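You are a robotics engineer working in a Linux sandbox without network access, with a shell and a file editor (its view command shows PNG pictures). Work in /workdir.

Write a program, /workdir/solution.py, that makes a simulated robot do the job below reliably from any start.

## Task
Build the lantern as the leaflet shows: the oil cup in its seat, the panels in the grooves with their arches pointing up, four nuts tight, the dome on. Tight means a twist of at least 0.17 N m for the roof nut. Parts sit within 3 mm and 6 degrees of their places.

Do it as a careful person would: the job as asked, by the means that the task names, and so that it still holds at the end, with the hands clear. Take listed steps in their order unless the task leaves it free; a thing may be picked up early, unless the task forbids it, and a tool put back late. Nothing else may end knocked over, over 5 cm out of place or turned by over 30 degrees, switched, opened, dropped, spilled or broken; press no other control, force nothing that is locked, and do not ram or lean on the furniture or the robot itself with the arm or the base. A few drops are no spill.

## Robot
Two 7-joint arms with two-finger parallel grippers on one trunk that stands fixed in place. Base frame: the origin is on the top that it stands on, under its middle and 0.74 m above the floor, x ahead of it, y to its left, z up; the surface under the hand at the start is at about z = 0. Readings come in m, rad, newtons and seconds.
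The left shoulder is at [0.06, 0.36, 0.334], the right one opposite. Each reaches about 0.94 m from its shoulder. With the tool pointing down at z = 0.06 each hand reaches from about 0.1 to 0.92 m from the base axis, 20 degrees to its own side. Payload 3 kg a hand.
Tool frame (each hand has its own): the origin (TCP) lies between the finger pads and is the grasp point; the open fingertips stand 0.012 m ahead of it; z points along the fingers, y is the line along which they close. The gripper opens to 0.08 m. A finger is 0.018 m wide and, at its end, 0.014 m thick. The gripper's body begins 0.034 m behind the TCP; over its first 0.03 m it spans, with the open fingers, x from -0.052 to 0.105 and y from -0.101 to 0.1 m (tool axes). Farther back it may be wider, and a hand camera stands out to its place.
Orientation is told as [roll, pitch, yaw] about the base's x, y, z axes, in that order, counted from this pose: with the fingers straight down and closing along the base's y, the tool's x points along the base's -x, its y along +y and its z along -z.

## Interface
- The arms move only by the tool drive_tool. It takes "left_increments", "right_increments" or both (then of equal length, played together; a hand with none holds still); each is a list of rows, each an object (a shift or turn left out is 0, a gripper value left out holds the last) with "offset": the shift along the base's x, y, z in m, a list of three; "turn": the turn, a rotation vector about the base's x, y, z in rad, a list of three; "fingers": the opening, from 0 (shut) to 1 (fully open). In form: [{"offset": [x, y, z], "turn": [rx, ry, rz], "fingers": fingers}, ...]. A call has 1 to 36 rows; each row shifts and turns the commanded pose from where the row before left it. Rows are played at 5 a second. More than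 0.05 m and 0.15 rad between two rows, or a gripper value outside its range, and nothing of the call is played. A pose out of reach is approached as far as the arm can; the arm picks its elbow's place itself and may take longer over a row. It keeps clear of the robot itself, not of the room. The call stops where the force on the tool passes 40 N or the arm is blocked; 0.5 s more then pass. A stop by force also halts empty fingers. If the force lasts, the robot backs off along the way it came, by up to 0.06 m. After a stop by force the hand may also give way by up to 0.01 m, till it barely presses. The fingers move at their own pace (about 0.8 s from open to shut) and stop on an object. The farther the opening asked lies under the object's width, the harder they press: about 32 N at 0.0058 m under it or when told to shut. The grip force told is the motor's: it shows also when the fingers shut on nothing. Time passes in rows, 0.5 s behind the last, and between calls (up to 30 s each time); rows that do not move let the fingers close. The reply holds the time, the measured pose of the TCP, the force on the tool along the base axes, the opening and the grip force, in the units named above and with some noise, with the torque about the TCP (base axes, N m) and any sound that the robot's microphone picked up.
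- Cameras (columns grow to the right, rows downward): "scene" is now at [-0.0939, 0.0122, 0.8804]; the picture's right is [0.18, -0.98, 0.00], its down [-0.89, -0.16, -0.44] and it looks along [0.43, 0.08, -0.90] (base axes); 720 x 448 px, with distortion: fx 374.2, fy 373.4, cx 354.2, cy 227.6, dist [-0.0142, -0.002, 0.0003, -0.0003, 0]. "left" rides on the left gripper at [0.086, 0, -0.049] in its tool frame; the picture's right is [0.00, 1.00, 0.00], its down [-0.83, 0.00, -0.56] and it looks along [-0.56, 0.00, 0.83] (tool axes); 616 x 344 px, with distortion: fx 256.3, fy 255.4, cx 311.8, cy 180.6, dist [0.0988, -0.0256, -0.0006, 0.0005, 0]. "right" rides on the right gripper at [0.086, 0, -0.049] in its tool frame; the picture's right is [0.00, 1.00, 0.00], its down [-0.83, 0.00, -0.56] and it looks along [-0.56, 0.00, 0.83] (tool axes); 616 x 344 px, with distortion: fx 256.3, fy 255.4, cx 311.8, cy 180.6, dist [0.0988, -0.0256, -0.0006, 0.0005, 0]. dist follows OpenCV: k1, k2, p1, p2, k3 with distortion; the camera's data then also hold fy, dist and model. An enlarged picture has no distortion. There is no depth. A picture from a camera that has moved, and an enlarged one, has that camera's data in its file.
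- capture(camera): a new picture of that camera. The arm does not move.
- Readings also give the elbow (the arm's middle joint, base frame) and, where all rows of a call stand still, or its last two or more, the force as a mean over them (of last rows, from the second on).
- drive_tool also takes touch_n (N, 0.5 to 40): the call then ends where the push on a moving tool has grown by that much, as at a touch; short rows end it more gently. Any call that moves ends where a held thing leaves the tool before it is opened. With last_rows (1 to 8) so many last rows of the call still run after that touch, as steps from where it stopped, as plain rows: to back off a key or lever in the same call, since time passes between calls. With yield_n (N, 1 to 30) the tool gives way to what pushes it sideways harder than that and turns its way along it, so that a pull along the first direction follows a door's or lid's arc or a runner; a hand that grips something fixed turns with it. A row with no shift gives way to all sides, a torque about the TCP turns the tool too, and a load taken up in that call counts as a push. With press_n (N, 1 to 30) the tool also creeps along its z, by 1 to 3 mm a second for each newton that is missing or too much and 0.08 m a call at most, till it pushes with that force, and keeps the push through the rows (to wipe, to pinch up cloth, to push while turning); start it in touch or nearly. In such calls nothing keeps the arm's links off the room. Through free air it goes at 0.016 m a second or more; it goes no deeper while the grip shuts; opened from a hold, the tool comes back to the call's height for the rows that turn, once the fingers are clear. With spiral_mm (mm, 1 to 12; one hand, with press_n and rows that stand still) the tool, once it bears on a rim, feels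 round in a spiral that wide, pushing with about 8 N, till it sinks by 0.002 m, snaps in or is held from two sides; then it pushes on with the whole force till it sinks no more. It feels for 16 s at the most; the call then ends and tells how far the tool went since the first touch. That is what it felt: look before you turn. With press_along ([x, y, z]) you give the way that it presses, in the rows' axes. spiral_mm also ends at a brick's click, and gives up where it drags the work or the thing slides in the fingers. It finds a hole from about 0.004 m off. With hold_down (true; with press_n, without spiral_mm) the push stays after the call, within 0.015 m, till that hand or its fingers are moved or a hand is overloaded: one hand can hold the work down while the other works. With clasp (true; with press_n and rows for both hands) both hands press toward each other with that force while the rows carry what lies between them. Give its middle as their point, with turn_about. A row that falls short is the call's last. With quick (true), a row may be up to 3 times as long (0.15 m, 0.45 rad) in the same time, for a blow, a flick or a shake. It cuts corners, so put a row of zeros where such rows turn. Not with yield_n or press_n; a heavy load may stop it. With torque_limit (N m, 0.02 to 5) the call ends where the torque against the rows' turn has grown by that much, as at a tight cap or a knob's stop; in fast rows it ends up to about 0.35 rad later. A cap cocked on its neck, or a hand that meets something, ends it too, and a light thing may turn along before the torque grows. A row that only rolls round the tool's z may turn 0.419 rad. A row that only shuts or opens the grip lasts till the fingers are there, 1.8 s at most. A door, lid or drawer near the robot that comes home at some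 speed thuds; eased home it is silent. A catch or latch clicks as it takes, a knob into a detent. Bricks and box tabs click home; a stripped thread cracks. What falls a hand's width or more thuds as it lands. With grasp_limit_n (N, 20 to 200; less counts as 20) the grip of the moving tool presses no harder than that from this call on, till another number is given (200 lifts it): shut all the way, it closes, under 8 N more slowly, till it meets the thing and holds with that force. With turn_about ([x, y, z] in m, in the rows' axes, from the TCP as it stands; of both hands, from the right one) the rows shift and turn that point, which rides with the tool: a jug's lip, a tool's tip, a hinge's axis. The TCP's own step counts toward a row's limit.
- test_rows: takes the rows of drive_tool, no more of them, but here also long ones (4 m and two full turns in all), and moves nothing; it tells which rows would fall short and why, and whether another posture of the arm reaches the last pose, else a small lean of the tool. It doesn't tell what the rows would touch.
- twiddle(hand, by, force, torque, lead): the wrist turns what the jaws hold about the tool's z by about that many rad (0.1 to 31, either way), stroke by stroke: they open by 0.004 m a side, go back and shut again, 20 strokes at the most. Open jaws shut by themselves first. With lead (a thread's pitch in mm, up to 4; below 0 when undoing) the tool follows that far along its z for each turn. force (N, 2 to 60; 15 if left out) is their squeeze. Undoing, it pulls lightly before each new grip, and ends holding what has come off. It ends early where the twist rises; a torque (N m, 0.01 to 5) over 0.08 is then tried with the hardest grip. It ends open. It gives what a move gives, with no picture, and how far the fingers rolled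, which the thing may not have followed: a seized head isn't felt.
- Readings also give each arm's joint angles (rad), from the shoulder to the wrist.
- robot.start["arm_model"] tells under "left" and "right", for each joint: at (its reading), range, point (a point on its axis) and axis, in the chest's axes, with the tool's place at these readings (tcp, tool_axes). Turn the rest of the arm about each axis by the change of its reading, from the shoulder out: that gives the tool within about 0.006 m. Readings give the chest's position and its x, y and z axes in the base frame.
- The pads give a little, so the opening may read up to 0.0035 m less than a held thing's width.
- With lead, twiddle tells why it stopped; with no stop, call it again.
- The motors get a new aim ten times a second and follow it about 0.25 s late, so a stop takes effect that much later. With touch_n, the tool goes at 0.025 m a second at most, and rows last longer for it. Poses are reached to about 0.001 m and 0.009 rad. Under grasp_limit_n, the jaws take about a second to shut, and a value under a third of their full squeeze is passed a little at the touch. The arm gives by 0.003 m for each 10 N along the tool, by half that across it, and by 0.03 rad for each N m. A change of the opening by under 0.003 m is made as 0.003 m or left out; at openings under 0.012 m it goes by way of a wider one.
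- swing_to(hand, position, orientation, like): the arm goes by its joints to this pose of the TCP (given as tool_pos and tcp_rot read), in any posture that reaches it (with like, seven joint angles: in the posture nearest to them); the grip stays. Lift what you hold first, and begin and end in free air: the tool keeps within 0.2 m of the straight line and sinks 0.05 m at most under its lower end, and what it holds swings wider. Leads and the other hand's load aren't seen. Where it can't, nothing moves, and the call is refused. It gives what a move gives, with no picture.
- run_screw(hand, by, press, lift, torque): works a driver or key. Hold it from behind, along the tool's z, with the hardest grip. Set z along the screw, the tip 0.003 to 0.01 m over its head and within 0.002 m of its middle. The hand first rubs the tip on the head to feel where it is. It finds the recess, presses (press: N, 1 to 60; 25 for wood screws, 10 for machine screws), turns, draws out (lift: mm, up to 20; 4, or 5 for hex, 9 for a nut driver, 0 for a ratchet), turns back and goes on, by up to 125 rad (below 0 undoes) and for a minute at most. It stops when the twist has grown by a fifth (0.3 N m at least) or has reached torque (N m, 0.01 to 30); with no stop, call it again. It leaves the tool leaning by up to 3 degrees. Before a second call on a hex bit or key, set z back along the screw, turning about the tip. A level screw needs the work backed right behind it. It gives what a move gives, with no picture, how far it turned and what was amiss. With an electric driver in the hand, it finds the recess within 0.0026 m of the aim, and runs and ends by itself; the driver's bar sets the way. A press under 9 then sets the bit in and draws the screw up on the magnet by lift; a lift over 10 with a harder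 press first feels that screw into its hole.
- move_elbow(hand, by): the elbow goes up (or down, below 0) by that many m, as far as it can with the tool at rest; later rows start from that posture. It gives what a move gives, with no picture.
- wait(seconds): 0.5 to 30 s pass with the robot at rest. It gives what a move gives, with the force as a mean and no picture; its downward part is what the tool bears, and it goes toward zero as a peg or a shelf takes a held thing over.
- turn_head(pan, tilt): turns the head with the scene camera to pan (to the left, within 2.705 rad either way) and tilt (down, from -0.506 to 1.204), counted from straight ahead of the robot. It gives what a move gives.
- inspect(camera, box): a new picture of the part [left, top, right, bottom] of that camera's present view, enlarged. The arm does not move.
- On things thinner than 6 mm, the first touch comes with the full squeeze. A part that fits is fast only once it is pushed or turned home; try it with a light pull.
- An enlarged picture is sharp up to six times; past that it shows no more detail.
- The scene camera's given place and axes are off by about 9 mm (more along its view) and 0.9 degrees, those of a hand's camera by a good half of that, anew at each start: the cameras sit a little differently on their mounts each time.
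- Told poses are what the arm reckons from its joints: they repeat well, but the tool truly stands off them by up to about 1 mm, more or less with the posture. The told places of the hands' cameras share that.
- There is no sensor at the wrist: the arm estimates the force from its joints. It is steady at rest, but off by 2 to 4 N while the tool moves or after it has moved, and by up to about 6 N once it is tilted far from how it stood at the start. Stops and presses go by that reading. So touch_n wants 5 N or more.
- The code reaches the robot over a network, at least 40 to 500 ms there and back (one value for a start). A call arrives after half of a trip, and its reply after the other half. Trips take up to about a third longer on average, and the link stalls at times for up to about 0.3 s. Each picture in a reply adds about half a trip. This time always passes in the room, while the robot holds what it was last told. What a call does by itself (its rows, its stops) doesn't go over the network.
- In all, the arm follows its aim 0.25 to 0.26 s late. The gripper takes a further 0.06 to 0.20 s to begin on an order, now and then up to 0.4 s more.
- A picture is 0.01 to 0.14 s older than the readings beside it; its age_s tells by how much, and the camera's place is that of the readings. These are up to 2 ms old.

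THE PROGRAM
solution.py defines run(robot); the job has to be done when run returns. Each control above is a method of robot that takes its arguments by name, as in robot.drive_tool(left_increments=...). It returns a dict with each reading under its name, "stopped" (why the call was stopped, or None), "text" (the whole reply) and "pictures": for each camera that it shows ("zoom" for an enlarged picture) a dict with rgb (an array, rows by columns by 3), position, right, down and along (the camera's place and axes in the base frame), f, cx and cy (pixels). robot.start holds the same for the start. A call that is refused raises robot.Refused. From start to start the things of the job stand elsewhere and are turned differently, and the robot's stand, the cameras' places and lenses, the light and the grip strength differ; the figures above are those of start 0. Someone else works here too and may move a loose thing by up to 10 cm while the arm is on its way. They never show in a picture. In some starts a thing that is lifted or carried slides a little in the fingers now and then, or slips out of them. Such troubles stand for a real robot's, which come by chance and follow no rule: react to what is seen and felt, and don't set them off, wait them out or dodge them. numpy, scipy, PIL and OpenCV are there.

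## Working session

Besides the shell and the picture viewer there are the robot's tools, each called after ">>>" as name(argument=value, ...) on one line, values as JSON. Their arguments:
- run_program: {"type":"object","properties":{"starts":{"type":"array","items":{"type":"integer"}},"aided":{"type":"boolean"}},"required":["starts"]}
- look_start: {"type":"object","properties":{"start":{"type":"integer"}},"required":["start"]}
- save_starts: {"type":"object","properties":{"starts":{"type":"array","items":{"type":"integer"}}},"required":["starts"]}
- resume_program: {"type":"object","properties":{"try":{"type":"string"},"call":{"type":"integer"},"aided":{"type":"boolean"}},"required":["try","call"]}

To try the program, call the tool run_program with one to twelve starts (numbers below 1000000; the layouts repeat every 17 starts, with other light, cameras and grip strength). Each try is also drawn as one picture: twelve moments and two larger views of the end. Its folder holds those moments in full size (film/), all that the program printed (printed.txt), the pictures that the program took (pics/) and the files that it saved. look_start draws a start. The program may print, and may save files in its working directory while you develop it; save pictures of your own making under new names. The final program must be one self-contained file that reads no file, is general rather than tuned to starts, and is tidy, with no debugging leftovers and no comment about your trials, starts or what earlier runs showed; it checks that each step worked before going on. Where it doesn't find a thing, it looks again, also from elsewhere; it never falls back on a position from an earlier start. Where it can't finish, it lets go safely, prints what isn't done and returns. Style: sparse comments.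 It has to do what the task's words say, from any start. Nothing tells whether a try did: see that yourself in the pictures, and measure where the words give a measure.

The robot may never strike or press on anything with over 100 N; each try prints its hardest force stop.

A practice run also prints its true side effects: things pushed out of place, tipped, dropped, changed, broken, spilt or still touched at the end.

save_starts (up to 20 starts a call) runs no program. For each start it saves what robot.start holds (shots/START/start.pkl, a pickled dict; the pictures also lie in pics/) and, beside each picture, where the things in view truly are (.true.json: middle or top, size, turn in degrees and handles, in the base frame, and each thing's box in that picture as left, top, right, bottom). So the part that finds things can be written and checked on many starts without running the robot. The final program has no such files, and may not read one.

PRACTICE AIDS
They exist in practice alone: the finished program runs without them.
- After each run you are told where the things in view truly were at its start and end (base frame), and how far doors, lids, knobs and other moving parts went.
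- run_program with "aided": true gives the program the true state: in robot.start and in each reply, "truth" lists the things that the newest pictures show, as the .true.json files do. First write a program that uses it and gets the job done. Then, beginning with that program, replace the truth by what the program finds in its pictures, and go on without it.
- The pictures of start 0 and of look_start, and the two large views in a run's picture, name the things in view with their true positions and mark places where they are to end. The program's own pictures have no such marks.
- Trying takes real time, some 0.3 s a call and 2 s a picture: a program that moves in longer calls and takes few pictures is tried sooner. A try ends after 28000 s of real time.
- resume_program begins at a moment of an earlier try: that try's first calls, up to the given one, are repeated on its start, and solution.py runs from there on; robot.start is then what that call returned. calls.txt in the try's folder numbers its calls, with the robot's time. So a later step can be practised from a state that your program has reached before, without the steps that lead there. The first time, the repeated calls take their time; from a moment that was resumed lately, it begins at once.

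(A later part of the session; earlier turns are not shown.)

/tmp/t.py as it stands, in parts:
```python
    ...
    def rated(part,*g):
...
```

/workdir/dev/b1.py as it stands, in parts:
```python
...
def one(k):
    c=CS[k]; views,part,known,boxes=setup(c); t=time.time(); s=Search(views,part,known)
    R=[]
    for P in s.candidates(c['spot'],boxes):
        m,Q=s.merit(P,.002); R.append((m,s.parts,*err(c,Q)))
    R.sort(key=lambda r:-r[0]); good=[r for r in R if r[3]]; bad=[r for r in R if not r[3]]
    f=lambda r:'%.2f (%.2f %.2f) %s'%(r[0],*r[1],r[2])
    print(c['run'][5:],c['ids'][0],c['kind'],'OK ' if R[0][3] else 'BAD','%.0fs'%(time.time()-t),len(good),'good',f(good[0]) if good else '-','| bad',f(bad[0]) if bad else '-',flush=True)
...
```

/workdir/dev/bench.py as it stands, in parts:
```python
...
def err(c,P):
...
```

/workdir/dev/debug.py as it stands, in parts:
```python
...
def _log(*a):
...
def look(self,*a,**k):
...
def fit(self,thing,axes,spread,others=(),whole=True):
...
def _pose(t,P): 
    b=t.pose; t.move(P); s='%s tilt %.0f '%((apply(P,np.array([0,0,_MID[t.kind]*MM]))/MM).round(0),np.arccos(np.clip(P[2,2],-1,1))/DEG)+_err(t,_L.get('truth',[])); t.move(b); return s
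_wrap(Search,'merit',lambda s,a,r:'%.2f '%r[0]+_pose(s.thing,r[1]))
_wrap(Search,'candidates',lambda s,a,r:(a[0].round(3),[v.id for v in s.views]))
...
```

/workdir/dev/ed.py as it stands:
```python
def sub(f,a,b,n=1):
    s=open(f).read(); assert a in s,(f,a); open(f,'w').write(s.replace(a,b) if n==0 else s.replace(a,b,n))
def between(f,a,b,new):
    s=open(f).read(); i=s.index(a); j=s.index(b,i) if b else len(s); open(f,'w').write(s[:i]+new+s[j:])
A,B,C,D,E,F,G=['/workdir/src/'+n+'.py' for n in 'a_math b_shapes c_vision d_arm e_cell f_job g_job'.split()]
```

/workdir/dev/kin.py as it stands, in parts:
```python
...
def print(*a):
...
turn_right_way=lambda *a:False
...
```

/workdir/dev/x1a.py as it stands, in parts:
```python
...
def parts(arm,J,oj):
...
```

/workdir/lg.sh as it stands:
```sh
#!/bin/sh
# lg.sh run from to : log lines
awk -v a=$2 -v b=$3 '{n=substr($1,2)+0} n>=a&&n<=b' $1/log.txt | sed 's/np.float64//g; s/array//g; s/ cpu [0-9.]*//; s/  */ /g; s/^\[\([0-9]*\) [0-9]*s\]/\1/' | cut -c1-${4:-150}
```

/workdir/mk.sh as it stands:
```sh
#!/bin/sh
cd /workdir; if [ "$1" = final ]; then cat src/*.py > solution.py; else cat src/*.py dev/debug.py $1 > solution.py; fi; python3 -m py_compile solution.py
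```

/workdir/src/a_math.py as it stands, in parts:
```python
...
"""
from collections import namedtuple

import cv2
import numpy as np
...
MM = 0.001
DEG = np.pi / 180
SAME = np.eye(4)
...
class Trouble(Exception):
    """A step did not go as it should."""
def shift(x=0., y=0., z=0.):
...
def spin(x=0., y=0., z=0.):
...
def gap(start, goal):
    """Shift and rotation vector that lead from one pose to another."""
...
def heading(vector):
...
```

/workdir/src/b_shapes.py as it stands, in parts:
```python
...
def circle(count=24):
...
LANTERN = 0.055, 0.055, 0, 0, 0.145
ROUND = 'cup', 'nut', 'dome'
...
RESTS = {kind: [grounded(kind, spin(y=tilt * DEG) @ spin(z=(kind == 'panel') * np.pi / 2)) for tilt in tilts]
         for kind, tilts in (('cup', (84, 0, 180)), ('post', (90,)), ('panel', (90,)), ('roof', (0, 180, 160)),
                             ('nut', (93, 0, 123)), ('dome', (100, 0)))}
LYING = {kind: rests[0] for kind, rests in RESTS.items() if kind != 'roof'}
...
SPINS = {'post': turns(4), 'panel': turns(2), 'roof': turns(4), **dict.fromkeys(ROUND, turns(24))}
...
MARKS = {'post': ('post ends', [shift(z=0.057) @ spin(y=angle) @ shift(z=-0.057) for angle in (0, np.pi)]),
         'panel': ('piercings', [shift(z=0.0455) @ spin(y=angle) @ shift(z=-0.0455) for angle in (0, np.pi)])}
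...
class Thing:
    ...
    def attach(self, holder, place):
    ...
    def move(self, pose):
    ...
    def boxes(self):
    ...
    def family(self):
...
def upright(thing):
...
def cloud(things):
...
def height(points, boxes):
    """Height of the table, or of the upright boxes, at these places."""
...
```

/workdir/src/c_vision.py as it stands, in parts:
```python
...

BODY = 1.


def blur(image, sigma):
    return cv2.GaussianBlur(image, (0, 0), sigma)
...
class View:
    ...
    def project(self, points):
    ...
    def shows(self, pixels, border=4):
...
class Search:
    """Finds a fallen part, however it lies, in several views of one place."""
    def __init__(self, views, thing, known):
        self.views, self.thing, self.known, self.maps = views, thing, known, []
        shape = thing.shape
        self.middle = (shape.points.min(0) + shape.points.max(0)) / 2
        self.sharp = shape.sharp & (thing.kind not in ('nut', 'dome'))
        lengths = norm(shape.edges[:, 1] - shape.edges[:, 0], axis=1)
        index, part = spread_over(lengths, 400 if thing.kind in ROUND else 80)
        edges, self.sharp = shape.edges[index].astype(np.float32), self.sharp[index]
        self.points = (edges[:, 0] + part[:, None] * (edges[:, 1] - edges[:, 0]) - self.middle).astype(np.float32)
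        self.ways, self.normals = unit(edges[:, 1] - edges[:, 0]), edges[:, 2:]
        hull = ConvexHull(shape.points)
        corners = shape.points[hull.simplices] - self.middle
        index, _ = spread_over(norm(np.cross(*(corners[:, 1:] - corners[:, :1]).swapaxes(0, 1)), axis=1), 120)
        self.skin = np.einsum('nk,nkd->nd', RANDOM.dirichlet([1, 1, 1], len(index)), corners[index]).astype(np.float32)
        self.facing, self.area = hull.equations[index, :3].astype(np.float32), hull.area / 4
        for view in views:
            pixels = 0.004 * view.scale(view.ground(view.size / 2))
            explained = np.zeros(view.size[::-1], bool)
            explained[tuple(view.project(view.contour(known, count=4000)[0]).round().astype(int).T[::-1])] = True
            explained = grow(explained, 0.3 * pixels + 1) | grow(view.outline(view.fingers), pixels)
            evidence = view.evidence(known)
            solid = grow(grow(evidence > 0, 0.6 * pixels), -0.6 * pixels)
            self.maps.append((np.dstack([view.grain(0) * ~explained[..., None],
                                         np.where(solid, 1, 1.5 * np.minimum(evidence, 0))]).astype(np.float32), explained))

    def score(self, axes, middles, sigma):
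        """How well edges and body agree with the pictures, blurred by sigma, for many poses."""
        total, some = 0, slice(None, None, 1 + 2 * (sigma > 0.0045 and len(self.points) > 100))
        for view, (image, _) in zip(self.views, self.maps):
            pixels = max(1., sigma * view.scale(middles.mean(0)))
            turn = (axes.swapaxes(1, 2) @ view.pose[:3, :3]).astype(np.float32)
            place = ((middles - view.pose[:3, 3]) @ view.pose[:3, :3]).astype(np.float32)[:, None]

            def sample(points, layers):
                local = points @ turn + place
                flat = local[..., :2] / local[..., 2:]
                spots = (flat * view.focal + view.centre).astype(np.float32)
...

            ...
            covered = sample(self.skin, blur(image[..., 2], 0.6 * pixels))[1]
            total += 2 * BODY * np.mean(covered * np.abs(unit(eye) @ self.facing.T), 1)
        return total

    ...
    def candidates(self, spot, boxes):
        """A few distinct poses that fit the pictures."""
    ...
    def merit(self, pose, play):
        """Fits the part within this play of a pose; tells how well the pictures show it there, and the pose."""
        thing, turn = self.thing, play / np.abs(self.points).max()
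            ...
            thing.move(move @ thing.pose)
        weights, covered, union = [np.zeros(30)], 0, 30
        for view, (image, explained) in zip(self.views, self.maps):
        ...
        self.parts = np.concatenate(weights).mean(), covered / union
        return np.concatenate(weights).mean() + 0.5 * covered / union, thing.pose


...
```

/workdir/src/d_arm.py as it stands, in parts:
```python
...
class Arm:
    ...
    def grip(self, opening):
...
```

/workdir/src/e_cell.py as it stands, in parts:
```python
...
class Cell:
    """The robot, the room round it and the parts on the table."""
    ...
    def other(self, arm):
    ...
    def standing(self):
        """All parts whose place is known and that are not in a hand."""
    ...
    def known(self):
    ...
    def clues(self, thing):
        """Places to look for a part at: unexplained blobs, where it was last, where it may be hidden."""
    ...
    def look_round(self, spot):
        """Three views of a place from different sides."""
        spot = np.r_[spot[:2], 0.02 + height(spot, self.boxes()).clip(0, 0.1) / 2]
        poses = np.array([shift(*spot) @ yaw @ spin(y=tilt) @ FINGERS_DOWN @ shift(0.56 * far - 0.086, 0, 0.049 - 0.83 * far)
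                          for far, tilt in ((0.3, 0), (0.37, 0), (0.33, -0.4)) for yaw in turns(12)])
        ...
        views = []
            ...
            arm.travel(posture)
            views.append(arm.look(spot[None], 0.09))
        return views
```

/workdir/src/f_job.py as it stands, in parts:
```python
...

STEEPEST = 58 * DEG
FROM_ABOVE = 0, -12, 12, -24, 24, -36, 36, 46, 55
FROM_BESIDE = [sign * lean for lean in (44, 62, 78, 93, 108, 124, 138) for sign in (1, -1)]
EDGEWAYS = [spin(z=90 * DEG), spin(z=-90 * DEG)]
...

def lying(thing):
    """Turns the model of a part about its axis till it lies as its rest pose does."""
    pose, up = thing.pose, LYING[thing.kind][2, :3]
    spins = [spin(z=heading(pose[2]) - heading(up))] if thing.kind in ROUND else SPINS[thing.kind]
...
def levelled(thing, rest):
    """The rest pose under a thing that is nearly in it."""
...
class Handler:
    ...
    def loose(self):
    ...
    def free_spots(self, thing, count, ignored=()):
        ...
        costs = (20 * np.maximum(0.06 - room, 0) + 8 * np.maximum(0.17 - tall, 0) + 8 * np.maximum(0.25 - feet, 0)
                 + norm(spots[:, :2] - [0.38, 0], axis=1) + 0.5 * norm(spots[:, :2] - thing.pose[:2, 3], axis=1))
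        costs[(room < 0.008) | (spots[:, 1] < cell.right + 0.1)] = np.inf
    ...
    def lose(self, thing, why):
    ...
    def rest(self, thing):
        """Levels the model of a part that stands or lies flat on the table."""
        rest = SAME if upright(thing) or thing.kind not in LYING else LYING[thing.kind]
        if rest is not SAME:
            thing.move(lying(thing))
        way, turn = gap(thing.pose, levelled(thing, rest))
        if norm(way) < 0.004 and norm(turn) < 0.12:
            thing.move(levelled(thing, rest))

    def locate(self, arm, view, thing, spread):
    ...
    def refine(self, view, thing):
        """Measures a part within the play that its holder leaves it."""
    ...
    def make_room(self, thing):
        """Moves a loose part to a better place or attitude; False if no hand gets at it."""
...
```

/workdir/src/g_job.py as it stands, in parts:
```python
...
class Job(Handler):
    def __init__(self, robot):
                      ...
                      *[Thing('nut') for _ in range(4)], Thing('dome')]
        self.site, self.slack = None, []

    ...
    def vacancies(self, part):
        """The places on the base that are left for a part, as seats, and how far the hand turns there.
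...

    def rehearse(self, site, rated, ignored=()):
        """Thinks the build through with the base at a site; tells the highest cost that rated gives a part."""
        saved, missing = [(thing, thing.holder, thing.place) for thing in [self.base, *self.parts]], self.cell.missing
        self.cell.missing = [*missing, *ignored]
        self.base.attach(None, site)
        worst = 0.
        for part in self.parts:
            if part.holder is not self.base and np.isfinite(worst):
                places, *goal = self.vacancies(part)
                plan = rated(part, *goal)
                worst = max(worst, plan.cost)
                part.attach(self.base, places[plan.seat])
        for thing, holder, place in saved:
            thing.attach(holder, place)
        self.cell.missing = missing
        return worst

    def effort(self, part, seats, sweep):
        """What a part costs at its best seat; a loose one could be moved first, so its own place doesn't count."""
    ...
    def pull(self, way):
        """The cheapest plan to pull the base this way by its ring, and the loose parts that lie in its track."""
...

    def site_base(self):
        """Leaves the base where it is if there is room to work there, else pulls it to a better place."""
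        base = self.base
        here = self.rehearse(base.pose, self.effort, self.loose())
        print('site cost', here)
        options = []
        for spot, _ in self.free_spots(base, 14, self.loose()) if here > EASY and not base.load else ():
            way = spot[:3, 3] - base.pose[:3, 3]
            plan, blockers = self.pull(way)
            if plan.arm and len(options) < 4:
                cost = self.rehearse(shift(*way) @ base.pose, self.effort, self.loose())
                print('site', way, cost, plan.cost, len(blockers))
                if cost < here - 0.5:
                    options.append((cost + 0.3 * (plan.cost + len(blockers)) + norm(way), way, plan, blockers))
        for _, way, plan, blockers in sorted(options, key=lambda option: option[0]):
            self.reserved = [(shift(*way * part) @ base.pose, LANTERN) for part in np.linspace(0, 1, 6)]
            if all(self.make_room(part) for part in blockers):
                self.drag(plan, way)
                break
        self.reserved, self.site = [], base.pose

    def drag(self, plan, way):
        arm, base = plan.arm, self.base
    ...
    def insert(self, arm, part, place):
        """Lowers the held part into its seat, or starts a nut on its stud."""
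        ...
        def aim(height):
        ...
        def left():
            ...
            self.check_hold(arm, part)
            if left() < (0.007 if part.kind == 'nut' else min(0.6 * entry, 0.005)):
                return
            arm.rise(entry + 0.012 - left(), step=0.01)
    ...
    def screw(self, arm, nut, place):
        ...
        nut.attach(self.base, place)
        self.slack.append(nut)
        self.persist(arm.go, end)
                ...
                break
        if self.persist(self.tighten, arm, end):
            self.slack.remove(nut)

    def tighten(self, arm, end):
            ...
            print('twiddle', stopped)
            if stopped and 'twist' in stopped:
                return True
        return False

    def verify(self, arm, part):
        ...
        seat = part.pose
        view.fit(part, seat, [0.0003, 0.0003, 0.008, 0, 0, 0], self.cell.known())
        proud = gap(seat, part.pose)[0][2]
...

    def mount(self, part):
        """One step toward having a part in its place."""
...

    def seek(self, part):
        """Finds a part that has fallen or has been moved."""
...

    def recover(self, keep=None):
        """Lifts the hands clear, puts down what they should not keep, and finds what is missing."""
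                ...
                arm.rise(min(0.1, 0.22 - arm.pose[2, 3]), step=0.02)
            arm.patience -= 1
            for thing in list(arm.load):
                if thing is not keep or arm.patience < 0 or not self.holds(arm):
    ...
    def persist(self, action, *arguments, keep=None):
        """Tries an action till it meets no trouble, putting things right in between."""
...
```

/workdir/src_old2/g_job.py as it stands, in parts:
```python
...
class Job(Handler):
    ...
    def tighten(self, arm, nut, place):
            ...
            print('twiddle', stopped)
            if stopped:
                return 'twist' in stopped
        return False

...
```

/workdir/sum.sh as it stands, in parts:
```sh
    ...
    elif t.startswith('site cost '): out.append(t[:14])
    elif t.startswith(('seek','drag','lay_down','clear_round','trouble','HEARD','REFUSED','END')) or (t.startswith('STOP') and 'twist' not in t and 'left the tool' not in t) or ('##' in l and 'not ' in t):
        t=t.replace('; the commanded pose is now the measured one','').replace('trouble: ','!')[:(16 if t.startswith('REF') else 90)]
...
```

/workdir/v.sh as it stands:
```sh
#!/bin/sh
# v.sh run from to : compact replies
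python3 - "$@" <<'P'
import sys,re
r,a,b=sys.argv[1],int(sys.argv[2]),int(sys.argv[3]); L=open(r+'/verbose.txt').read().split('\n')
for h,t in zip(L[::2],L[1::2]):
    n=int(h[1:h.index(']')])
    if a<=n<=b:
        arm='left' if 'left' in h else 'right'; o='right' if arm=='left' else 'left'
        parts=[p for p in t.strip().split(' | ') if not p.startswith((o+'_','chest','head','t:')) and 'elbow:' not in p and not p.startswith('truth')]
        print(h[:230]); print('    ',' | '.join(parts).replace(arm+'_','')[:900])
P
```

```bash
cd /workdir; cat > /tmp/e.py <<'EOF'
exec(open('/workdir/dev/ed.py').read())
sub(C,'BODY = 1.\n\n\n',''); sub(C,'2 * BODY * np.mean','2 * np.mean')
sub(C,'''        self.sharp = shape.sharp & (thing.kind not in ('nut', 'dome'))
''','')
sub(C,"shape.edges[index].astype(np.float32), self.sharp[index]","shape.edges[index].astype(np.float32), shape.sharp[index] & (thing.kind not in ('nut', 'dome'))")
sub(C,"self.facing, self.area = hull.equations[index, :3].astype(np.float32), hull.area / 4","self.facing = hull.equations[index, :3].astype(np.float32)")
sub(C,"[np.zeros(30)], 0, 30","[np.zeros(60)], 0, 30")
sub(E,'''        spot = np.r_[spot[:2], 0.02 + height(spot, self.boxes()).clip(0, 0.1) / 2]
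''','''        top = height(np.r_[spot[:2], 0] + np.insert(0.04 * circle(8), 2, 0, 1), self.boxes()).max().clip(0, 0.15)
        spot = np.r_[spot[:2], 0.02 + top / 2]
''')
sub(E,"views.append(arm.look(spot[None], 0.09))","views.append(arm.look(spot + np.outer([-1, 1], [0, 0, top / 2]), 0.09))")
between(G,"    def rehearse(","    def effort(",'''    def rehearse(self, site, rated, ignored=()):
        """Thinks the build through with the base at a site; tells the sum of the costs that rated gives the parts."""
        saved, missing = [(thing, thing.holder, thing.place) for thing in [self.base, *self.parts]], self.cell.missing
        self.cell.missing = [*missing, *ignored]
        self.base.attach(None, site)
        total = 0.
        for part in self.parts:
            if part.holder is not self.base and np.isfinite(total):
                places, *goal = self.vacancies(part)
                plan = rated(part, *goal)
                total += plan.cost
                part.attach(self.base, places[plan.seat])
        for thing, holder, place in saved:
            thing.attach(holder, place)
        self.cell.missing = missing
        return total

''')
between(G,"    def site_base(","    def drag(",'''    def site_base(self):
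        """Pulls the base toward the middle of the table if there is no room to work where it stands."""
        base, options = self.base, []
        if np.isfinite(self.rehearse(base.pose, self.effort, self.loose())):
            return
        inward = heading(MIDDLE - base.pose[:2, 3])
        for length, angle in product((0.07, 0.13, 0.2, 0.28), (-60, -30, 0, 30, 60)):
            way = length * spin(z=inward + angle * DEG)[:3, 0]
            plan, blockers = self.pull(way)
            if plan.arm and (length < 0.2 or len(options) < 3):
                cost = self.rehearse(shift(*way) @ base.pose, self.effort, self.loose())
                print('site', way, cost, plan.cost, len(blockers))
                if np.isfinite(cost):
                    options.append((cost + plan.cost + 3 * len(blockers) + 10 * length, way, plan, blockers))
        for _, way, plan, blockers in sorted(options, key=lambda option: option[0]):
            self.reserved = [(shift(*way * part) @ base.pose, LANTERN) for part in np.linspace(0, 1, 6)]
            if all(self.make_room(part) for part in blockers):
                self.drag(plan, way)
                break
        self.reserved = []

''')
sub(G,"self.site, self.slack = None, []","self.slack = []")
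sub(A,"from collections import namedtuple\n","from collections import namedtuple\nfrom itertools import product\n")
sub(F,"STEEPEST = 58 * DEG\n","STEEPEST = 58 * DEG\nMIDDLE = np.array([0.38, 0])\n")
sub(F,"spots[:, :2] - [0.38, 0]","spots[:, :2] - MIDDLE")
between(G,"        view.fit(part, seat, [0.0003, 0.0003, 0.008","    def mount(",'''        raised = view.fit(part, seat, [0.0003, 0.0003, 0.008, 0, 0, 0], self.cell.known())
        proud = gap(seat, part.pose)[0][2]
        part.move(seat)
        support = self.refine(view, part)
        if support < 0.3 or proud > 0.003 and raised > support + 0.1:
            self.lose(part, f'the {part.kind} is not seen in its place')

''')
between(G,"    def seek(","    def recover(",'''    def review(self, views):
        """Corrects the places of the things that these views show, in case they were knocked."""
        for thing, view in product(self.cell.standing(), views):
            if thing.holder is None and view.shows(view.project(cloud(thing.family()))).mean() > 0.7:
                before, turn = thing.pose, 0.15 * (not upright(thing) or thing.kind not in ROUND)
                still = view.fit(thing, before, [0.001, 0.001, 0, 0, 0, 0], self.cell.known())
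                axes = shift(*cloud([thing]).mean(0))
                if view.fit(thing, axes, [0.014, 0.014, 0, 0, 0, turn], self.cell.known()) < max(still + 0.1, 0.4):
                    thing.move(before)

    def seek(self, part):
        """Finds a part that has fallen or has been moved."""
        cell, berths, best = self.cell, self.berths(part), (0.45, None, None)
        for spot in cell.clues(part):
            views = cell.look_round(spot)
            self.review(views)
            search = Search(views, part, cell.known() + cell.leaflet)
            seats = [holder.pose @ place for holder, place in berths]
            poses = [(seat, 0.001, 0.1) for seat in seats if norm(seat[:2, 3] - spot[:2]) < 0.1]
            for pose, play, bonus in poses + [(pose, 0.002, 0) for pose in search.candidates(spot, cell.boxes())]:
                merit = search.merit(pose, play) + bonus
                apart = [cloud([part]).mean(0) - cloud([other]).mean(0) for other in cell.known() if other.kind == part.kind]
                if merit > best[0] and all(norm(way) > 0.012 for way in apart):
                    best = merit, part.pose, views
            if best[0] > 0.65:
                break
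        _, pose, views = best
        if views is None:
            raise Trouble(f'the {part.kind} is nowhere to be seen')
        part.move(pose)
        cell.missing.remove(part)
        if part.kind in MARKS:
            turn_right_way(views, part, cell.known())
        for holder, place in berths:
            seat = holder.pose @ place
            pose = max((part.pose @ turn for turn in SPINS[part.kind]), key=lambda pose: pose[:3, 0] @ seat[:3, 0])
            if norm(gap(seat, pose)[0]) < 0.003 and norm(gap(seat, pose)[1]) < (0.2 if holder in self.racks else 0.14):
                cell.things.remove(part)
                return part.attach(holder, place)
        self.rest(part)

''')
sub(C,"""tells how well the pictures show it there, and the pose.""","""tells how well the pictures show it there.""")
sub(C,"+ 0.5 * covered / union, thing.pose","+ 0.5 * covered / union")
sub(G,'''            arm.patience -= 1
''','''            if not arm.load:
                arm.grip(0.08)
            arm.patience -= 1
''')
sub(G,'''            if stopped and 'twist' in stopped:
                return True
        return False''','''            if stopped:
                return 'twist' in stopped
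        return False''')
sub(G,'''            if left() < (0.007 if part.kind == 'nut' else min(0.6 * entry, 0.005)):
                return''','''            centred = norm(gap(aim(0), arm.pose)[0][:2]) < 0.0035
            if centred and left() < (0.007 if part.kind == 'nut' else min(0.6 * entry, 0.005)):
                return''')
sub(G,'''        if self.persist(self.tighten, arm, end):
            self.slack.remove(nut)
''','''        if self.persist(self.tighten, arm, end):
            self.slack.remove(nut)
''')
sub('/workdir/dev/debug.py',"lambda s,a,r:'%.2f '%r[0]+_pose(s.thing,r[1]))","lambda s,a,r:'%.2f (%.2f %.2f) '%(r,*s.parts)+_pose(s.thing,s.thing.pose))")
sub('/workdir/dev/b1.py',"m,Q=s.merit(P,.002); R.append((m,s.parts,*err(c,Q)))","m=s.merit(P,.002); R.append((m,s.parts,*err(c,part.pose)))")
sub(F,'''        rest = SAME if upright(thing) or thing.kind not in LYING else LYING[thing.kind]
        if rest is not SAME:
            thing.move(lying(thing))
        way, turn = gap(thing.pose, levelled(thing, rest))
        if norm(way) < 0.004 and norm(turn) < 0.12:
            thing.move(levelled(thing, rest))
''','''        rest = min(RESTS[thing.kind], key=lambda rest: abs(rest[2, 2] - thing.pose[2, 2]))
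        if abs(rest[2, 2]) < 0.99:
            thing.move(lying(thing, rest))
        way, turn = gap(thing.pose, levelled(thing, rest))
        if norm(way) < 0.004 and norm(turn) < 0.12:
            thing.move(levelled(thing, rest))
''')
sub(F,'''def lying(thing):
    """Turns the model of a part about its axis till it lies as its rest pose does."""
    pose, up = thing.pose, LYING[thing.kind][2, :3]''','''def lying(thing, rest):
    """Turns the model of a part about its axis till it lies as a rest pose does."""
    pose, up = thing.pose, rest[2, :3]''')
sub(F,"thing.move(lying(thing))","thing.move(lying(thing, LYING[thing.kind]))")
EOF
python3 /tmp/e.py
cat > dev/faults.py <<'EOF'

# ---- development: let parts go on purpose to exercise the recovery
_F=dict(rg=np.random.default_rng(int(_time.time())),due=None,count={})
_ODDS={'cup':.6,'post':.5,'panel':.5,'roof':.5,'nut':.15,'dome':.6}; _SPAN=(1,9)
_call2=Cell.call
def call(self,name,**k):
    arm=next((a for a in self.arms if a.load and (k.get('hand')==a.name or a.name+'_increments' in k)),None); rg=_F['rg']
    if arm and name in('drive_tool','swing_to'):
        t=arm.load[0]
        if _F.get('thing') is not t:
            _F['thing']=t; _F['due']=rg.integers(*_SPAN) if rg.random()<_ODDS[t.kind] and not _F['count'].get(t) else None
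        if _F['due'] is not None:
            _F['due']-=1
            if _F['due']<0:
                key=arm.name+'_increments'; _F['due']=None; _F['count'][t]=1
                if name=='drive_tool' and any('offset' in r for r in k[key]): _call2(self,name,**{**k,key:k[key][:rg.integers(1,len(k[key])+1)]})
                _log('## FAULT',t.kind,(t.pose[:3,3]/MM).round())
                _call2(self,'drive_tool',**{key:[{'fingers':min(1,(arm.opening+.004)/.08)}]+[{}]*3})
                r=dict(_call2(self,'drive_tool',**{key:[{'fingers':0}]})); r['stopped']='the held thing left the tool (injected)'; return r
    elif not any(a.load for a in self.arms): _F['thing']=None
    return _call2(self,name,**k)
Cell.call=call
EOF
sed -i "s/t.startswith(('seek',/t.startswith(('FAULT','seek',/" sum.sh
python3 dev/kin.py -v 1 14 | grep "site\|drag\|OK\|FAIL" | cut -c1-250; ./mk.sh dev/faults.py
```

```text
    site [-0.07  0.01  0.  ] 23.31 0.04 0
    site [-0.06 -0.03 -0.  ] 22.80 0.04 0
    site [-0.04 -0.06 -0.  ] 22.49 0.04 0
    site [-0.01 -0.07 -0.  ] inf 0.04 0
    site [ 0.03 -0.06 -0.  ] inf 0.25 0
    site [-0.12 -0.05 -0.  ] 22.61 0.22 1
    site [-0.07 -0.11 -0.  ] 21.83 0.04 1
    site [-0.01 -0.13 -0.  ] inf 0.04 1
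    !drag [-4. -6.]
1 OK 119s 428 !drag [-4. -6.] | !moved nut [0.1 0.1] | !dear post 4.41
    site [ 0.07 -0.02 -0.  ] inf 0.35 0
    site [0.07 0.02 0.  ] 17.51 0.55 1
    site [0.05 0.05 0.  ] 16.82 0.93 0
    site [0.02 0.07 0.  ] 17.57 0.81 0
    site [-0.02  0.07  0.  ] inf 0.30 0
    site [ 0.12 -0.04 -0.  ] 16.21 0.35 2
    site [0.13 0.03 0.  ] 15.14 0.55 1
    site [0.1  0.09 0.  ] 15.63 0.93 0
    site [0.04 0.12 0.  ] 17.76 0.81 0
    !drag [10.  9.]
14 OK 145s 428 !drag [10.  9.] | !moved nut [ 0.34 -0.52]
```

```bash
cd /workdir; cat > /tmp/e.py <<'EOF'
exec(open('/workdir/dev/ed.py').read())
sub(G,'''            if stopped:
                return 'twist' in stopped
        return False''','''            if stopped and ('twist' in stopped or 'nothing' in stopped):
                return 'twist' in stopped
        return False''')
sub(G,"self.slack = []","self.slack = set()"); sub(G,"self.slack.append(nut)","self.slack.add(nut)")
EOF
python3 /tmp/e.py; ./mk.sh dev/faults.py
```

```text
(no output)
```

>>> run_program(starts=[9,14,2], aided=true)

```text
start 9: the program ran to its end; ended at 732 s after 432 calls; force stops 0; side effects: none; picture: runs/033_start9/film.png
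truly, at the start (base frame, m): lantern base middle [0.421, 0.089, 0.009], turned 27.0 degrees; oil cup middle [0.565, -0.041, 0.013], turned -167.0 degrees; lantern roof middle [0.202, 0.027, 0.009], turned 130.0 degrees; grooved post middle [0.286, 0.325, 0.064], turned -106.0 degrees; pierced panel middle [0.394, 0.272, 0.052], turned -86.0 degrees; grooved post middle [0.271, 0.275, 0.064], turned -106.0 degrees; pierced panel middle [0.434, 0.275, 0.052], turned -86.0 degrees; grooved post middle [0.257, 0.225, 0.064], turned -106.0 degrees; pierced panel middle [0.474, 0.278, 0.052], turned -86.0 degrees; grooved post middle [0.243, 0.175, 0.064], turned -106.0 degrees; pierced panel middle [0.514, 0.281, 0.052], turned -86.0 degrees; lantern dome middle [0.243, -0.24, 0.039], turned -162.0 degrees; roof nut middle [0.417, -0.174, 0.012], turned -174.0 degrees; roof nut middle [0.381, -0.125, 0.012], turned -166.0 degrees; roof nut middle [0.319, -0.314, 0.012], turned -119.0 degrees; roof nut middle [0.326, -0.419, 0.012], turned -106.0 degrees
truly, at the end (base frame, m): lantern base middle [0.421, 0.089, 0.009], turned 27.0 degrees; oil cup middle [0.422, 0.09, 0.026], turned 145.0 degrees; lantern roof middle [0.202, 0.027, 0.009], turned 130.0 degrees; grooved post middle [0.476, 0.071, 0.06], turned 117.0 degrees; pierced panel middle [0.457, 0.107, 0.059], turned -63.0 degrees; grooved post middle [0.403, 0.034, 0.06], turned 27.0 degrees; pierced panel middle [0.402, 0.126, 0.059], turned 27.0 degrees; grooved post middle [0.439, 0.145, 0.06], turned -153.0 degrees; pierced panel middle [0.44, 0.053, 0.059], turned -154.0 degrees; grooved post middle [0.366, 0.107, 0.06], turned -63.0 degrees; pierced panel middle [0.528, 0.186, 0.048], turned 94.0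 degrees; lantern dome middle [0.243, -0.24, 0.039], turned -162.0 degrees; roof nut middle [0.463, -0.08, 0.017], turned 60.0 degrees; roof nut middle [0.362, -0.12, 0.017], turned 60.0 degrees; roof nut middle [0.618, 0.06, 0.017], turned 145.0 degrees; roof nut middle [0.283, -0.078, 0.017], turned 29.0 degrees
[431] not finished: too many troubles in one step
[432] not done: a panel is not in its place
[432] not done: a roof is not in its place
[432] not done: a nut is not in its place
[432] not done: a nut is not in its place
[432] not done: a nut is not in its place
[432] not done: a nut is not in its place
[432] not done: a dome is not in its place

start 14: the program ran to its end; ended at 1025 s after 438 calls; force stops 0; side effects: none; picture: runs/033_start14/film.png
truly, at the start (base frame, m): lantern base middle [0.183, -0.181, 0.009], turned -144.0 degrees; oil cup middle [0.434, -0.272, 0.013], turned 2.0 degrees; lantern roof middle [0.479, -0.1, 0.009], turned -152.0 degrees; grooved post middle [0.142, 0.188, 0.064], turned -78.0 degrees; pierced panel middle [0.486, 0.052, 0.052], turned -90.0 degrees; grooved post middle [0.153, 0.137, 0.064], turned -78.0 degrees; pierced panel middle [0.526, 0.052, 0.052], turned -90.0 degrees; grooved post middle [0.164, 0.086, 0.064], turned -78.0 degrees; pierced panel middle [0.566, 0.052, 0.052], turned -90.0 degrees; grooved post middle [0.175, 0.036, 0.064], turned -78.0 degrees; pierced panel middle [0.606, 0.051, 0.052], turned -90.0 degrees; lantern dome middle [0.478, -0.358, 0.039], turned 13.0 degrees; roof nut middle [0.641, -0.202, 0.012], turned 175.0 degrees; roof nut middle [0.354, -0.248, 0.012], turned 54.0 degrees; roof nut middle [0.343, -0.165, 0.012], turned 12.0 degrees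; roof nut middle [0.334, -0.51, 0.012], turned 137.0 degrees
truly, at the end (base frame, m): lantern base middle [0.277, -0.096, 0.009], turned -149.0 degrees; oil cup middle [0.277, -0.096, 0.026], turned 33.0 degrees; lantern roof middle [0.479, -0.1, 0.009], turned -152.0 degrees; grooved post middle [0.422, 0.358, 0.058], turned 151.0 degrees; pierced panel middle [0.486, 0.052, 0.052], turned -90.0 degrees; grooved post middle [0.153, 0.137, 0.064], turned -78.0 degrees; pierced panel middle [0.526, 0.052, 0.052], turned -90.0 degrees; grooved post middle [0.164, 0.086, 0.064], turned -78.0 degrees; pierced panel middle [0.566, 0.052, 0.052], turned -90.0 degrees; grooved post middle [0.175, 0.035, 0.064], turned -78.0 degrees; pierced panel middle [0.606, 0.051, 0.052], turned -90.0 degrees; lantern dome middle [0.478, -0.358, 0.039], turned 13.0 degrees; roof nut middle [0.501, 0.259, 0.017], turned -30.0 degrees; roof nut middle [0.541, -0.219, 0.017], turned 60.0 degrees; roof nut middle [0.4, 0.24, 0.017], turned -30.0 degrees; roof nut middle [0.343, 0.16, 0.017], turned 0.0 degrees
[435] not finished: too many troubles in one step
[436] not done: a post is not in its place
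[436] not done: a post is not in its place
[436] not done: a post is not in its place
[436] not done: a post is not in its place
[436] not done: a panel is not in its place
[436] not done: a panel is not in its place
[436] not done: a panel is not in its place
[436] not done: a panel is not in its place
[436] not done: a roof is not in its place
[436] not done: a nut is not in its place
[436] not done: a nut is not in its place
[436] not done: a nut is not in its place
[436] not done: a nut is not in its place
[436] not done: a dome is not in its place

start 2: the program ran to its end; ended at 2782 s after 1350 calls; force stops 0; side effects: none; picture: runs/033_start2/film.png
truly, at the start (base frame, m): lantern base middle [0.37, 0.021, 0.009], turned -120.0 degrees; oil cup middle [0.232, 0.004, 0.013], turned -139.0 degrees; lantern roof middle [0.147, -0.131, 0.009], turned 147.0 degrees; grooved post middle [0.207, 0.276, 0.064], turned -87.0 degrees; pierced panel middle [0.399, 0.226, 0.052], turned -101.0 degrees; grooved post middle [0.21, 0.224, 0.064], turned -87.0 degrees; pierced panel middle [0.438, 0.219, 0.052], turned -101.0 degrees; grooved post middle [0.213, 0.172, 0.064], turned -87.0 degrees; pierced panel middle [0.478, 0.211, 0.052], turned -101.0 degrees; grooved post middle [0.215, 0.12, 0.064], turned -87.0 degrees; pierced panel middle [0.517, 0.203, 0.052], turned -101.0 degrees; lantern dome middle [0.261, -0.355, 0.039], turned 115.0 degrees; roof nut middle [0.439, -0.155, 0.012], turned -175.0 degrees; roof nut middle [0.375, -0.227, 0.012], turned 148.0 degrees; roof nut middle [0.25, -0.445, 0.012], turned -139.0 degrees; roof nut middle [0.259, -0.171, 0.012], turned -44.0 degrees
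truly, at the end (base frame, m): lantern base middle [0.278, 0.035, 0.009], turned 174.0 degrees; lantern roof middle [0.278, 0.036, 0.114], turned 175.0 degrees; grooved post middle [0.323, 0.072, 0.06], turned 171.0 degrees; pierced panel middle [0.237, 0.038, 0.059], turned 84.0 degrees; grooved post middle [0.314, -0.01, 0.06], turned 81.0 degrees; pierced panel middle [0.282, 0.076, 0.059], turned 175.0 degrees; grooved post middle [0.241, 0.08, 0.06], turned -96.0 degrees; pierced panel middle [0.274, -0.005, 0.059], turned 175.0 degrees; grooved post middle [0.233, -0.002, 0.06], turned -9.0 degrees; pierced panel middle [0.318, 0.031, 0.059], turned 84.0 degrees; lantern dome middle [0.261, -0.355, 0.039], turned 115.0 degrees; roof nut middle [0.241, 0.08, 0.131], turned 63.0 degrees; roof nut middle [0.323, 0.072, 0.126], turned -96.0 degrees; roof nut middle [0.233, -0.002, 0.125], turned 161.0 degrees; roof nut middle [0.314, -0.01, 0.125], turned 43.0 degrees
[1340] not finished: too many troubles in one step
[1342] not done: a nut is not in its place
[1342] not done: a dome is not in its place
```

```bash
cd /workdir; ./sum.sh runs/033_start9 runs/033_start14 runs/033_start2
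```

```text
== runs/033_start9
35:!the right arm came to another posture than planned | 44:seek nut | 61:lay_down nut | 160:FAULT cup [421.  90.  20.] | 162:!the held thing left the tool (injected) | 195:post 8.3 | 202:post 8.4 | 209:post -2.4 | 256:post 7.4 | 263:post 7.5 | 270:post -3.5 | 381:FAULT panel [519. 281.  55.] | 383:!the held thing left the tool (injected) | 387:seek panel | 402:!the left arm came to another posture than planned | 404:seek panel | 421:lay_down panel | 421:clear_round panel | 421:!no hand can bring the panel to its place | 423:lay_down panel | 423:clear_round panel | 423:!no hand can bring the panel to its place | 425:lay_down panel | 425:clear_round panel | 425:!no hand can bring the panel to its place | 427:lay_down panel | 427:clear_round panel | 427:!no hand can bring the panel to its place | 429:lay_down panel | 429:clear_round panel | 429:!no hand can bring the panel to its place | 431:lay_down panel | 431:clear_round panel | 431:!no hand can bring the panel to its place | 431:not finished: too many troubles in one step | 432:not done: a panel is not in its place | 432:not done: a roof is not in its place | 432:not done: a nut is not in its place | 432:not done: a dome is not in its place | 432:END cpu 95.464096451
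== runs/033_start14
22:drag | 36:lay_down nut | 133:REFUSED swing_to | 160:FAULT cup [277. -96.  20.] | 162:!the held thing left the tool (injected) | 186:!the right hand fell short of its goal | 189:REFUSED swing_to | 197:!the right hand fell short of its goal | 207:!the right hand fell short of its goal | 223:!the base is not where it was | 311:seek post | 435:lay_down post | 435:clear_round post | 435:!no hand can bring the post to its place | 435:not finished: too many troubles in one step | 436:not done: a post is not in its place | 436:not done: a panel is not in its place | 436:not done: a roof is not in its place | 436:not done: a nut is not in its place | 436:not done: a dome is not in its place | 436:END cpu 344.816544142
== runs/033_start2
42:lay_down nut | 65:seek nut | 89:!the nut is not where it was | 92:seek nut | 108:REFUSED swing_to | 110:!the left hand fell short of its goal | 112:seek nut | 130:lay_down nut | 187:lay_down nut | 292:post 10.2 | 321:post 7.7 | 328:post 7.8 | 335:post -2.7 | 359:post -2.6 | 381:post 9.9 | 449:FAULT panel [448. 214.  13.] | 451:!the held thing left the tool (injected) | 464:panel 1.8 | 512:FAULT roof [370.  22. 125.] | 514:!the held thing left the tool (injected) | 518:seek roof | T4 | T5 | T4 | 707:FAULT nut [420.   1. 206.] | 708:HEARD drive_tool thud | 709:!the held thing left the tool (injected) | 712:seek nut | 816:REFUSED swing_to | 819:!the right hand fell short of its goal | 821:seek nut | 905:lay_down nut | 936:!stopped in row 2 (left hand): the held thing left the tool | 940:seek nut | 958:lay_down nut | 1019:nut 3.6 | 1020:!the left hand fell short of its goal | 1022:!stopped in row 4 (left hand): the held thing left the tool | 1025:seek nut | 1137:REFUSED swing_to | 1140:!the right hand fell short of its goal |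 1142:seek nut | 1279:lay_down nut | 1285:!the hand met something on its way down to the nut | 1288:lay_down nut | 1291:!the nut stands off the place that was planned for | 1294:lay_down nut | 1296:!the nut stands off the place that was planned for | 1301:!the nut is not where it was | 1304:seek nut | 1340:!the right arm came to another posture than planned | 1340:not finished: too many troubles in one step | 1342:not done: a nut is not in its place | 1342:not done: a dome is not in its place | 1342:END cpu 634.811768552
```

```bash
cd /workdir; ./lg.sh runs/033_start9 28 62 | grep -v merit; ./v.sh runs/033_start9 33 36 | cut -c1-420; ./lg.sh runs/033_start9 180 212
```

```text
33 set_down right nut 
35 ## trouble: the right arm came to another posture than planned
35 recover 
38 set_down right nut 
41 release right nut 
44 seek nut
61 fit v57 roof 0.49 mv [0.6 1.3 0. ] [0. 0. 0.] err [-1. -1.3 -0. ] -0.4 tilt 0.0/0
61 fit v57 roof 0.66 mv [-1.8 2.1 0. ] [ 0. 0. -0.1] err [-2.8 0.8 -0. ] -0.5 tilt 0.0/0
61 fit v59 nut 0.39 mv [-0. 0.1 -0.1] [ 0. -0. 0.] err [0.6 0.3 0.1] 0.0 tilt 93.0/93
61 fit v59 nut 0.67 mv [-2.7 -0.6 0. ] [-0. 0. -0.3] err [-2.1 -0.2 0.1] 0.0 tilt 93.0/93
61 fit v61 nut 0.68 mv [-0.3 0.9 1.2] [-0. -0. 0.] err [-2.4 0.6 1.4] 0.0 tilt 93.0/93
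61 fit v61 nut 0.71 mv [0.4 0.4 0. ] [-0. -0. 1.] err [-1.9 0.7 1.4] 0.0 tilt 93.0/93
61 candidates (([ 0.28, -0.08, 0.01]), [57, 59, 61])
61 prepare nut
61 choose ('nut', 0.71, 'left', ([ 1.1 , 0.3 , 0. , 2.43, -0. , 0.42, 0.45]), 'pinch 0 tilt 0')
61 prepare nut
61 make_room nut
61 stand_up nut 
61 choose ('nut', 5.3)
61 lay_down nut 
61 choose ('nut', 3.51, 'left', ([ 0.96, 0.86, 0.3 , 1.45, -0.3 , 0.88, -0.71]), 'pinch 1 tilt 0')
61 approach nut 
[33] drive_tool {'right_increments': '2 rows sum [ 0.  0. 50.] [0. 0. 0.] []'} 
     tool_pos: [0.3264, -0.4212, 0.0874] | tcp_rot: [-0.01, 0.853, -1.858] | contact_force: [1.7, 3.8, -2.0] | wrist_torque: [0.01, 0.11, 0.08] | opening: 0.0242 | grasp_force: 37.3 | joint angles: [-0.471, 0.059, -0.133, 2.862, 1.082, 0.948, 0.262] | right joints allow a turn about the tool's z of: [1.745, -3.84]
[34] swing_to {'hand': 'right', 'position': [0.348, -0.253, 0.11], 'orientation': [0.694, -0.078, 0.921], 'like': [0.182, 0.05, -0.064, 2.701, 0.627, 0.991, -1.343]} 
     tool_pos: [0.3477, -0.253, 0.1098] | tcp_rot: [0.695, -0.078, 0.918] | contact_force: [1.2, 2.5, -2.2] | wrist_torque: [-0.05, 0.17, 0.14] | opening: 0.0242 | grasp_force: 37.0 | joint angles: [0.209, 0.051, -0.091, 2.702, 0.63, 0.99, -1.344]
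[35] swing_to {'hand': 'right', 'position': [0.28, -0.08, 0.141], 'orientation': [-0.0, -0.489, -2.618], 'like': [0.836, 0.042, 0.006, 2.54, 0.171, 1.034, -2.947]} 
     tool_pos: [0.2794, -0.0802, 0.1409] | tcp_rot: [0.004, -0.487, -2.624] | contact_force: [1.8, 1.2, -0.5] | wrist_torque: [0.11, 0.2, 0.02] | opening: 0.0242 | grasp_force: 36.5 | joint angles: [0.55, 0.044, 0.291, 2.541, 0.157, 1.03, -2.93]
[36] drive_tool {'left_increments': '1 rows sum [0 0 0] [0. 0. 0.] [1.0]'} 
     tool_pos: [0.3315, 0.3603, 0.6134] | tcp_rot: [-0.003, -0.004, -1.555] | contact_force: [0.7, -0.6, 0.3] | mean force: [0.66, -0.6, 0.27] | wrist_torque: [0.15, 0.23, 0.22] | opening: 0.08 | grasp_force: 0.0 | joint angles: [0.038, -0.749, -0.021, 2.0, -0.012, 1.894, -1.536] | left joints allow a turn about the tool's z of: [4.363, -5.934]
181 fit v181 post 0.78 mv [ 0.5 -0.2 0. ] [-0.3 0.1 0.1] err [ 1. -0.3 -0.5] 0.2 tilt 0.3/0
181 take post 
188 insert right post 
189 fit v189 post* 0.80 mv [-0.7 -0.7 0. ] [-0.1 -0.1 -0.1] err [-0.5 -0.7 0.3] -0.2 tilt 0.2/1
189 fit v189 base 0.78 mv [ 0.4 -0.4 0. ] [0. 0. 0.] err [-0.1 -0.4 0. ] -0.1 tilt 0.0/0
191 fit v191 post* 0.74 mv [-0.1 -0.2 0. ] [-0.2 -0. 0. ] err [-0.7 -1.3 -0.5] -0.1 tilt 0.3/1
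191 fit v191 post* 0.86 mv [-0.9 1.5 1.4] [ 0.9 0.5 -0. ] err [-1.1 -0.7 -3.1] -0.1 tilt 0.9/1
191 fit v191 post* 0.75 mv [-1. 1.7 0.4] [ 1. 0.5 -0. ] err [ -1.1 -0.5 -12.1] -0.1 tilt 1.0/1
191 fit v191 base 0.57 mv [ 0. -0.3 0. ] [ 0. 0. -0.] err [-0.1 -0.7 0. ] -0.1 tilt 0.0/0
195 ## post left [ 0.2 -0.3 8.3] [ 0.1 -0.5 1.3]
198 fit v198 post* 0.83 mv [ 0.5 -0. 0. ] [-0.1 -0.1 0. ] err [-0.4 0.1 -3.1] -0.1 tilt 0.3/1
198 fit v198 base 0.58 mv [0.1 0.1 0. ] [ 0. 0. -0.1] err [ 0. -0.6 0. ] -0.2 tilt 0.0/0
202 ## post left [ 0.2 -0.5 8.4] [0.2 0.5 0.7]
205 fit v205 post* 0.83 mv [ 0.4 -0.5 0. ] [-0.3 -0.3 -0. ] err [ 0. -0.6 -2.8] -0.2 tilt 0.5/2
205 fit v205 base 0.56 mv [-0. -0.1 0. ] [0. 0. 0.] err [ 0. -0.8 0. ] -0.2 tilt 0.0/0
209 ## post left [-0.1 -0.4 -2.4] [-0.2 0.6 1.3]
209 release right post base 
```

```bash
cd /workdir; python3 show.py runs/033_start9 2 189 191 198 205; ./lg.sh runs/033_start9 172 181 | grep -v "^1.. choose.*inf"; ./v.sh runs/033_start9 183 195 | cut -c1-260
```

```text
173 ## cup left [ 0.4 0.3 -0.7] [0.4 1. 1.2]
173 release right cup base 
177 fit v177 base 0.74 mv [0.2 0. 0. ] [ 0. 0. -0.1] err [-0.5 -0. 0. ] -0.1 tilt 0.0/0
177 fit v177 cup 0.76 mv [ 0.6 -0.1 0.1] [0. 0. 0.] err [-1. -1.1 0.1] 0.0 tilt 0.0/0
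177 fit v177 cup 0.76 mv [ 0.6 -0. 0. ] [ 0. 0. -0.] err [-0.9 -1. 0. ] 0.0 tilt 0.0/0
177 choose ('post', 0.64, 'right', ([ 0.64, 0.83, 0.88, 1.39, -0.65, 1.22, -2.86]), 'pinch 0 tilt 0')
177 approach post 
179 fit v179 post rack 0.84 mv [2.1 1.7 0. ] [ 0. 0. -0.] 
181 fit v181 post 0.78 mv [ 0.5 -0.2 0. ] [-0.3 0.1 0.1] err [ 1. -0.3 -0.5] 0.2 tilt 0.3/0
181 take post 
[183] drive_tool {'right_increments': '9 rows sum [ -0.23   0.21 -32.9 ] [-0.33 -0.36 -0.11] []', 'touch_n': 7} 
     tool_pos: [0.2876, 0.324, 0.0961] | tcp_rot: [0.002, -0.004, -1.843] | contact_force: [1.0, 2.1, 1.3] | wrist_torque: [-0.11, 0.21, 0.05] | opening: 0.0284 | grasp_force: 0.0 | joint angles: [0.709, 0.997, 0.74, 1.415, -0.731, 1.018, -2.829] | right joint
[184] drive_tool {'right_increments': '1 rows sum [0 0 0] [0. 0. 0.] [0.0]'} 
     tool_pos: [0.2874, 0.3241, 0.0961] | tcp_rot: [0.0, -0.012, -1.843] | contact_force: [-0.4, 1.1, 0.8] | mean force: [0.09, 1.34, 0.94] | wrist_torque: [0.1, 0.26, 0.12] | opening: 0.0139 | grasp_force: 36.7 | joint angles: [0.712, 1.002, 0.74, 1.407, -0.7
[185] drive_tool {'right_increments': '2 rows sum [0. 0. 4.] [0. 0. 0.] []'} 
     tool_pos: [0.2876, 0.3238, 0.0996] | tcp_rot: [0.002, -0.01, -1.843] | contact_force: [0.2, 1.9, -3.7] | wrist_torque: [-0.05, 0.17, 0.03] | opening: 0.0139 | grasp_force: 37.1 | joint angles: [0.71, 0.995, 0.744, 1.408, -0.726, 1.033, -2.833] | right joi
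[186] drive_tool {'right_increments': '4 rows sum [ 0.  0. 16.] [0. 0. 0.] []'} 
     tool_pos: [0.2873, 0.3243, 0.116] | tcp_rot: [0.003, -0.01, -1.843] | contact_force: [-0.5, 2.0, -3.2] | wrist_torque: [-0.05, 0.04, -0.1] | opening: 0.0139 | grasp_force: 36.5 | joint angles: [0.703, 0.97, 0.756, 1.41, -0.712, 1.056, -2.838] | right join
[187] drive_tool {'right_increments': '4 rows sum [  0.   0. 115.] [0. 0. 0.] []'} 
     tool_pos: [0.2881, 0.3241, 0.2309] | tcp_rot: [0.002, -0.012, -1.843] | contact_force: [-0.5, 1.3, -3.1] | wrist_torque: [0.09, 0.13, 0.05] | opening: 0.0139 | grasp_force: 37.3 | joint angles: [0.658, 0.838, 0.86, 1.361, -0.641, 1.243, -2.876] | right jo
[188] swing_to {'hand': 'right', 'position': [0.475, 0.072, 0.227], 'orientation': [-0.0, -0.0, 2.04], 'like': [0.629, 0.273, 0.185, 1.998, -0.065, 0.877, -1.191]} 
     tool_pos: [0.4747, 0.0721, 0.2269] | tcp_rot: [0.0, 0.002, 2.041] | contact_force: [-0.9, 1.9, -2.5] | wrist_torque: [-0.06, -0.06, -0.03] | opening: 0.0139 | grasp_force: 36.3 | joint angles: [0.632, 0.272, 0.183, 1.998, -0.066, 0.876, -1.19]
[190] drive_tool {'right_increments': '4 rows sum [   1.54    0.18 -111.81] [0.2  0.14 0.05] []'} 
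     tool_pos: [0.4765, 0.0725, 0.1151] | tcp_rot: [-0.002, 0.0, 2.042] | contact_force: [0.4, 0.7, -2.0] | wrist_torque: [0.14, 0.23, 0.03] | opening: 0.0139 | grasp_force: 37.2 | joint angles: [0.639, 0.471, 0.166, 2.032, -0.126, 0.646, -1.154] | right joint
[192] drive_tool {'right_increments': '1 rows sum [-0.08 -0.51 -1.39] [-0.89 -0.27 -0.01] []'} 
     tool_pos: [0.4763, 0.0713, 0.1138] | tcp_rot: [0.004, 0.007, 2.042] | contact_force: [0.9, 2.0, -1.3] | wrist_torque: [0.01, 0.31, 0.12] | opening: 0.0139 | grasp_force: 37.2 | joint angles: [0.642, 0.475, 0.162, 2.028, -0.131, 0.654, -1.15] | right joint
[193] drive_tool {'right_increments': '1 rows sum [ 0.12  0.69 -3.09] [-0.38 -0.39 -0.01] []'} 
     tool_pos: [0.4765, 0.0728, 0.1109] | tcp_rot: [0.002, 0.019, 2.042] | contact_force: [0.5, 0.7, -1.0] | wrist_torque: [0.07, 0.23, 0.0] | opening: 0.0139 | grasp_force: 37.2 | joint angles: [0.654, 0.483, 0.154, 2.021, -0.147, 0.654, -1.134] | right joint
[194] drive_tool {'right_increments': '1 rows sum [-0.08 -0.81 -3.19] [ 0.18  0.02 -0.01] []'} 
     tool_pos: [0.4766, 0.0712, 0.1075] | tcp_rot: [0.002, 0.019, 2.042] | contact_force: [0.4, 0.3, 0.1] | wrist_torque: [0.18, 0.09, 0.04] | opening: 0.0139 | grasp_force: 36.9 | joint angles: [0.653, 0.487, 0.154, 2.025, -0.148, 0.648, -1.134] | right joint
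[195] drive_tool {'right_increments': '9 rows sum [ -0.18   0.79 -16.79] [ 0.18  0.02 -0.01] []', 'touch_n': 6} 
     tool_pos: [0.4766, 0.0717, 0.103] | tcp_rot: [0.002, 0.019, 2.042] | contact_force: [0.1, -0.5, 1.3] | wrist_torque: [0.26, 0.12, -0.06] | opening: 0.0139 | grasp_force: 36.8 | joint angles: [0.653, 0.497, 0.154, 2.023, -0.152, 0.639, -1.131] | right join
```

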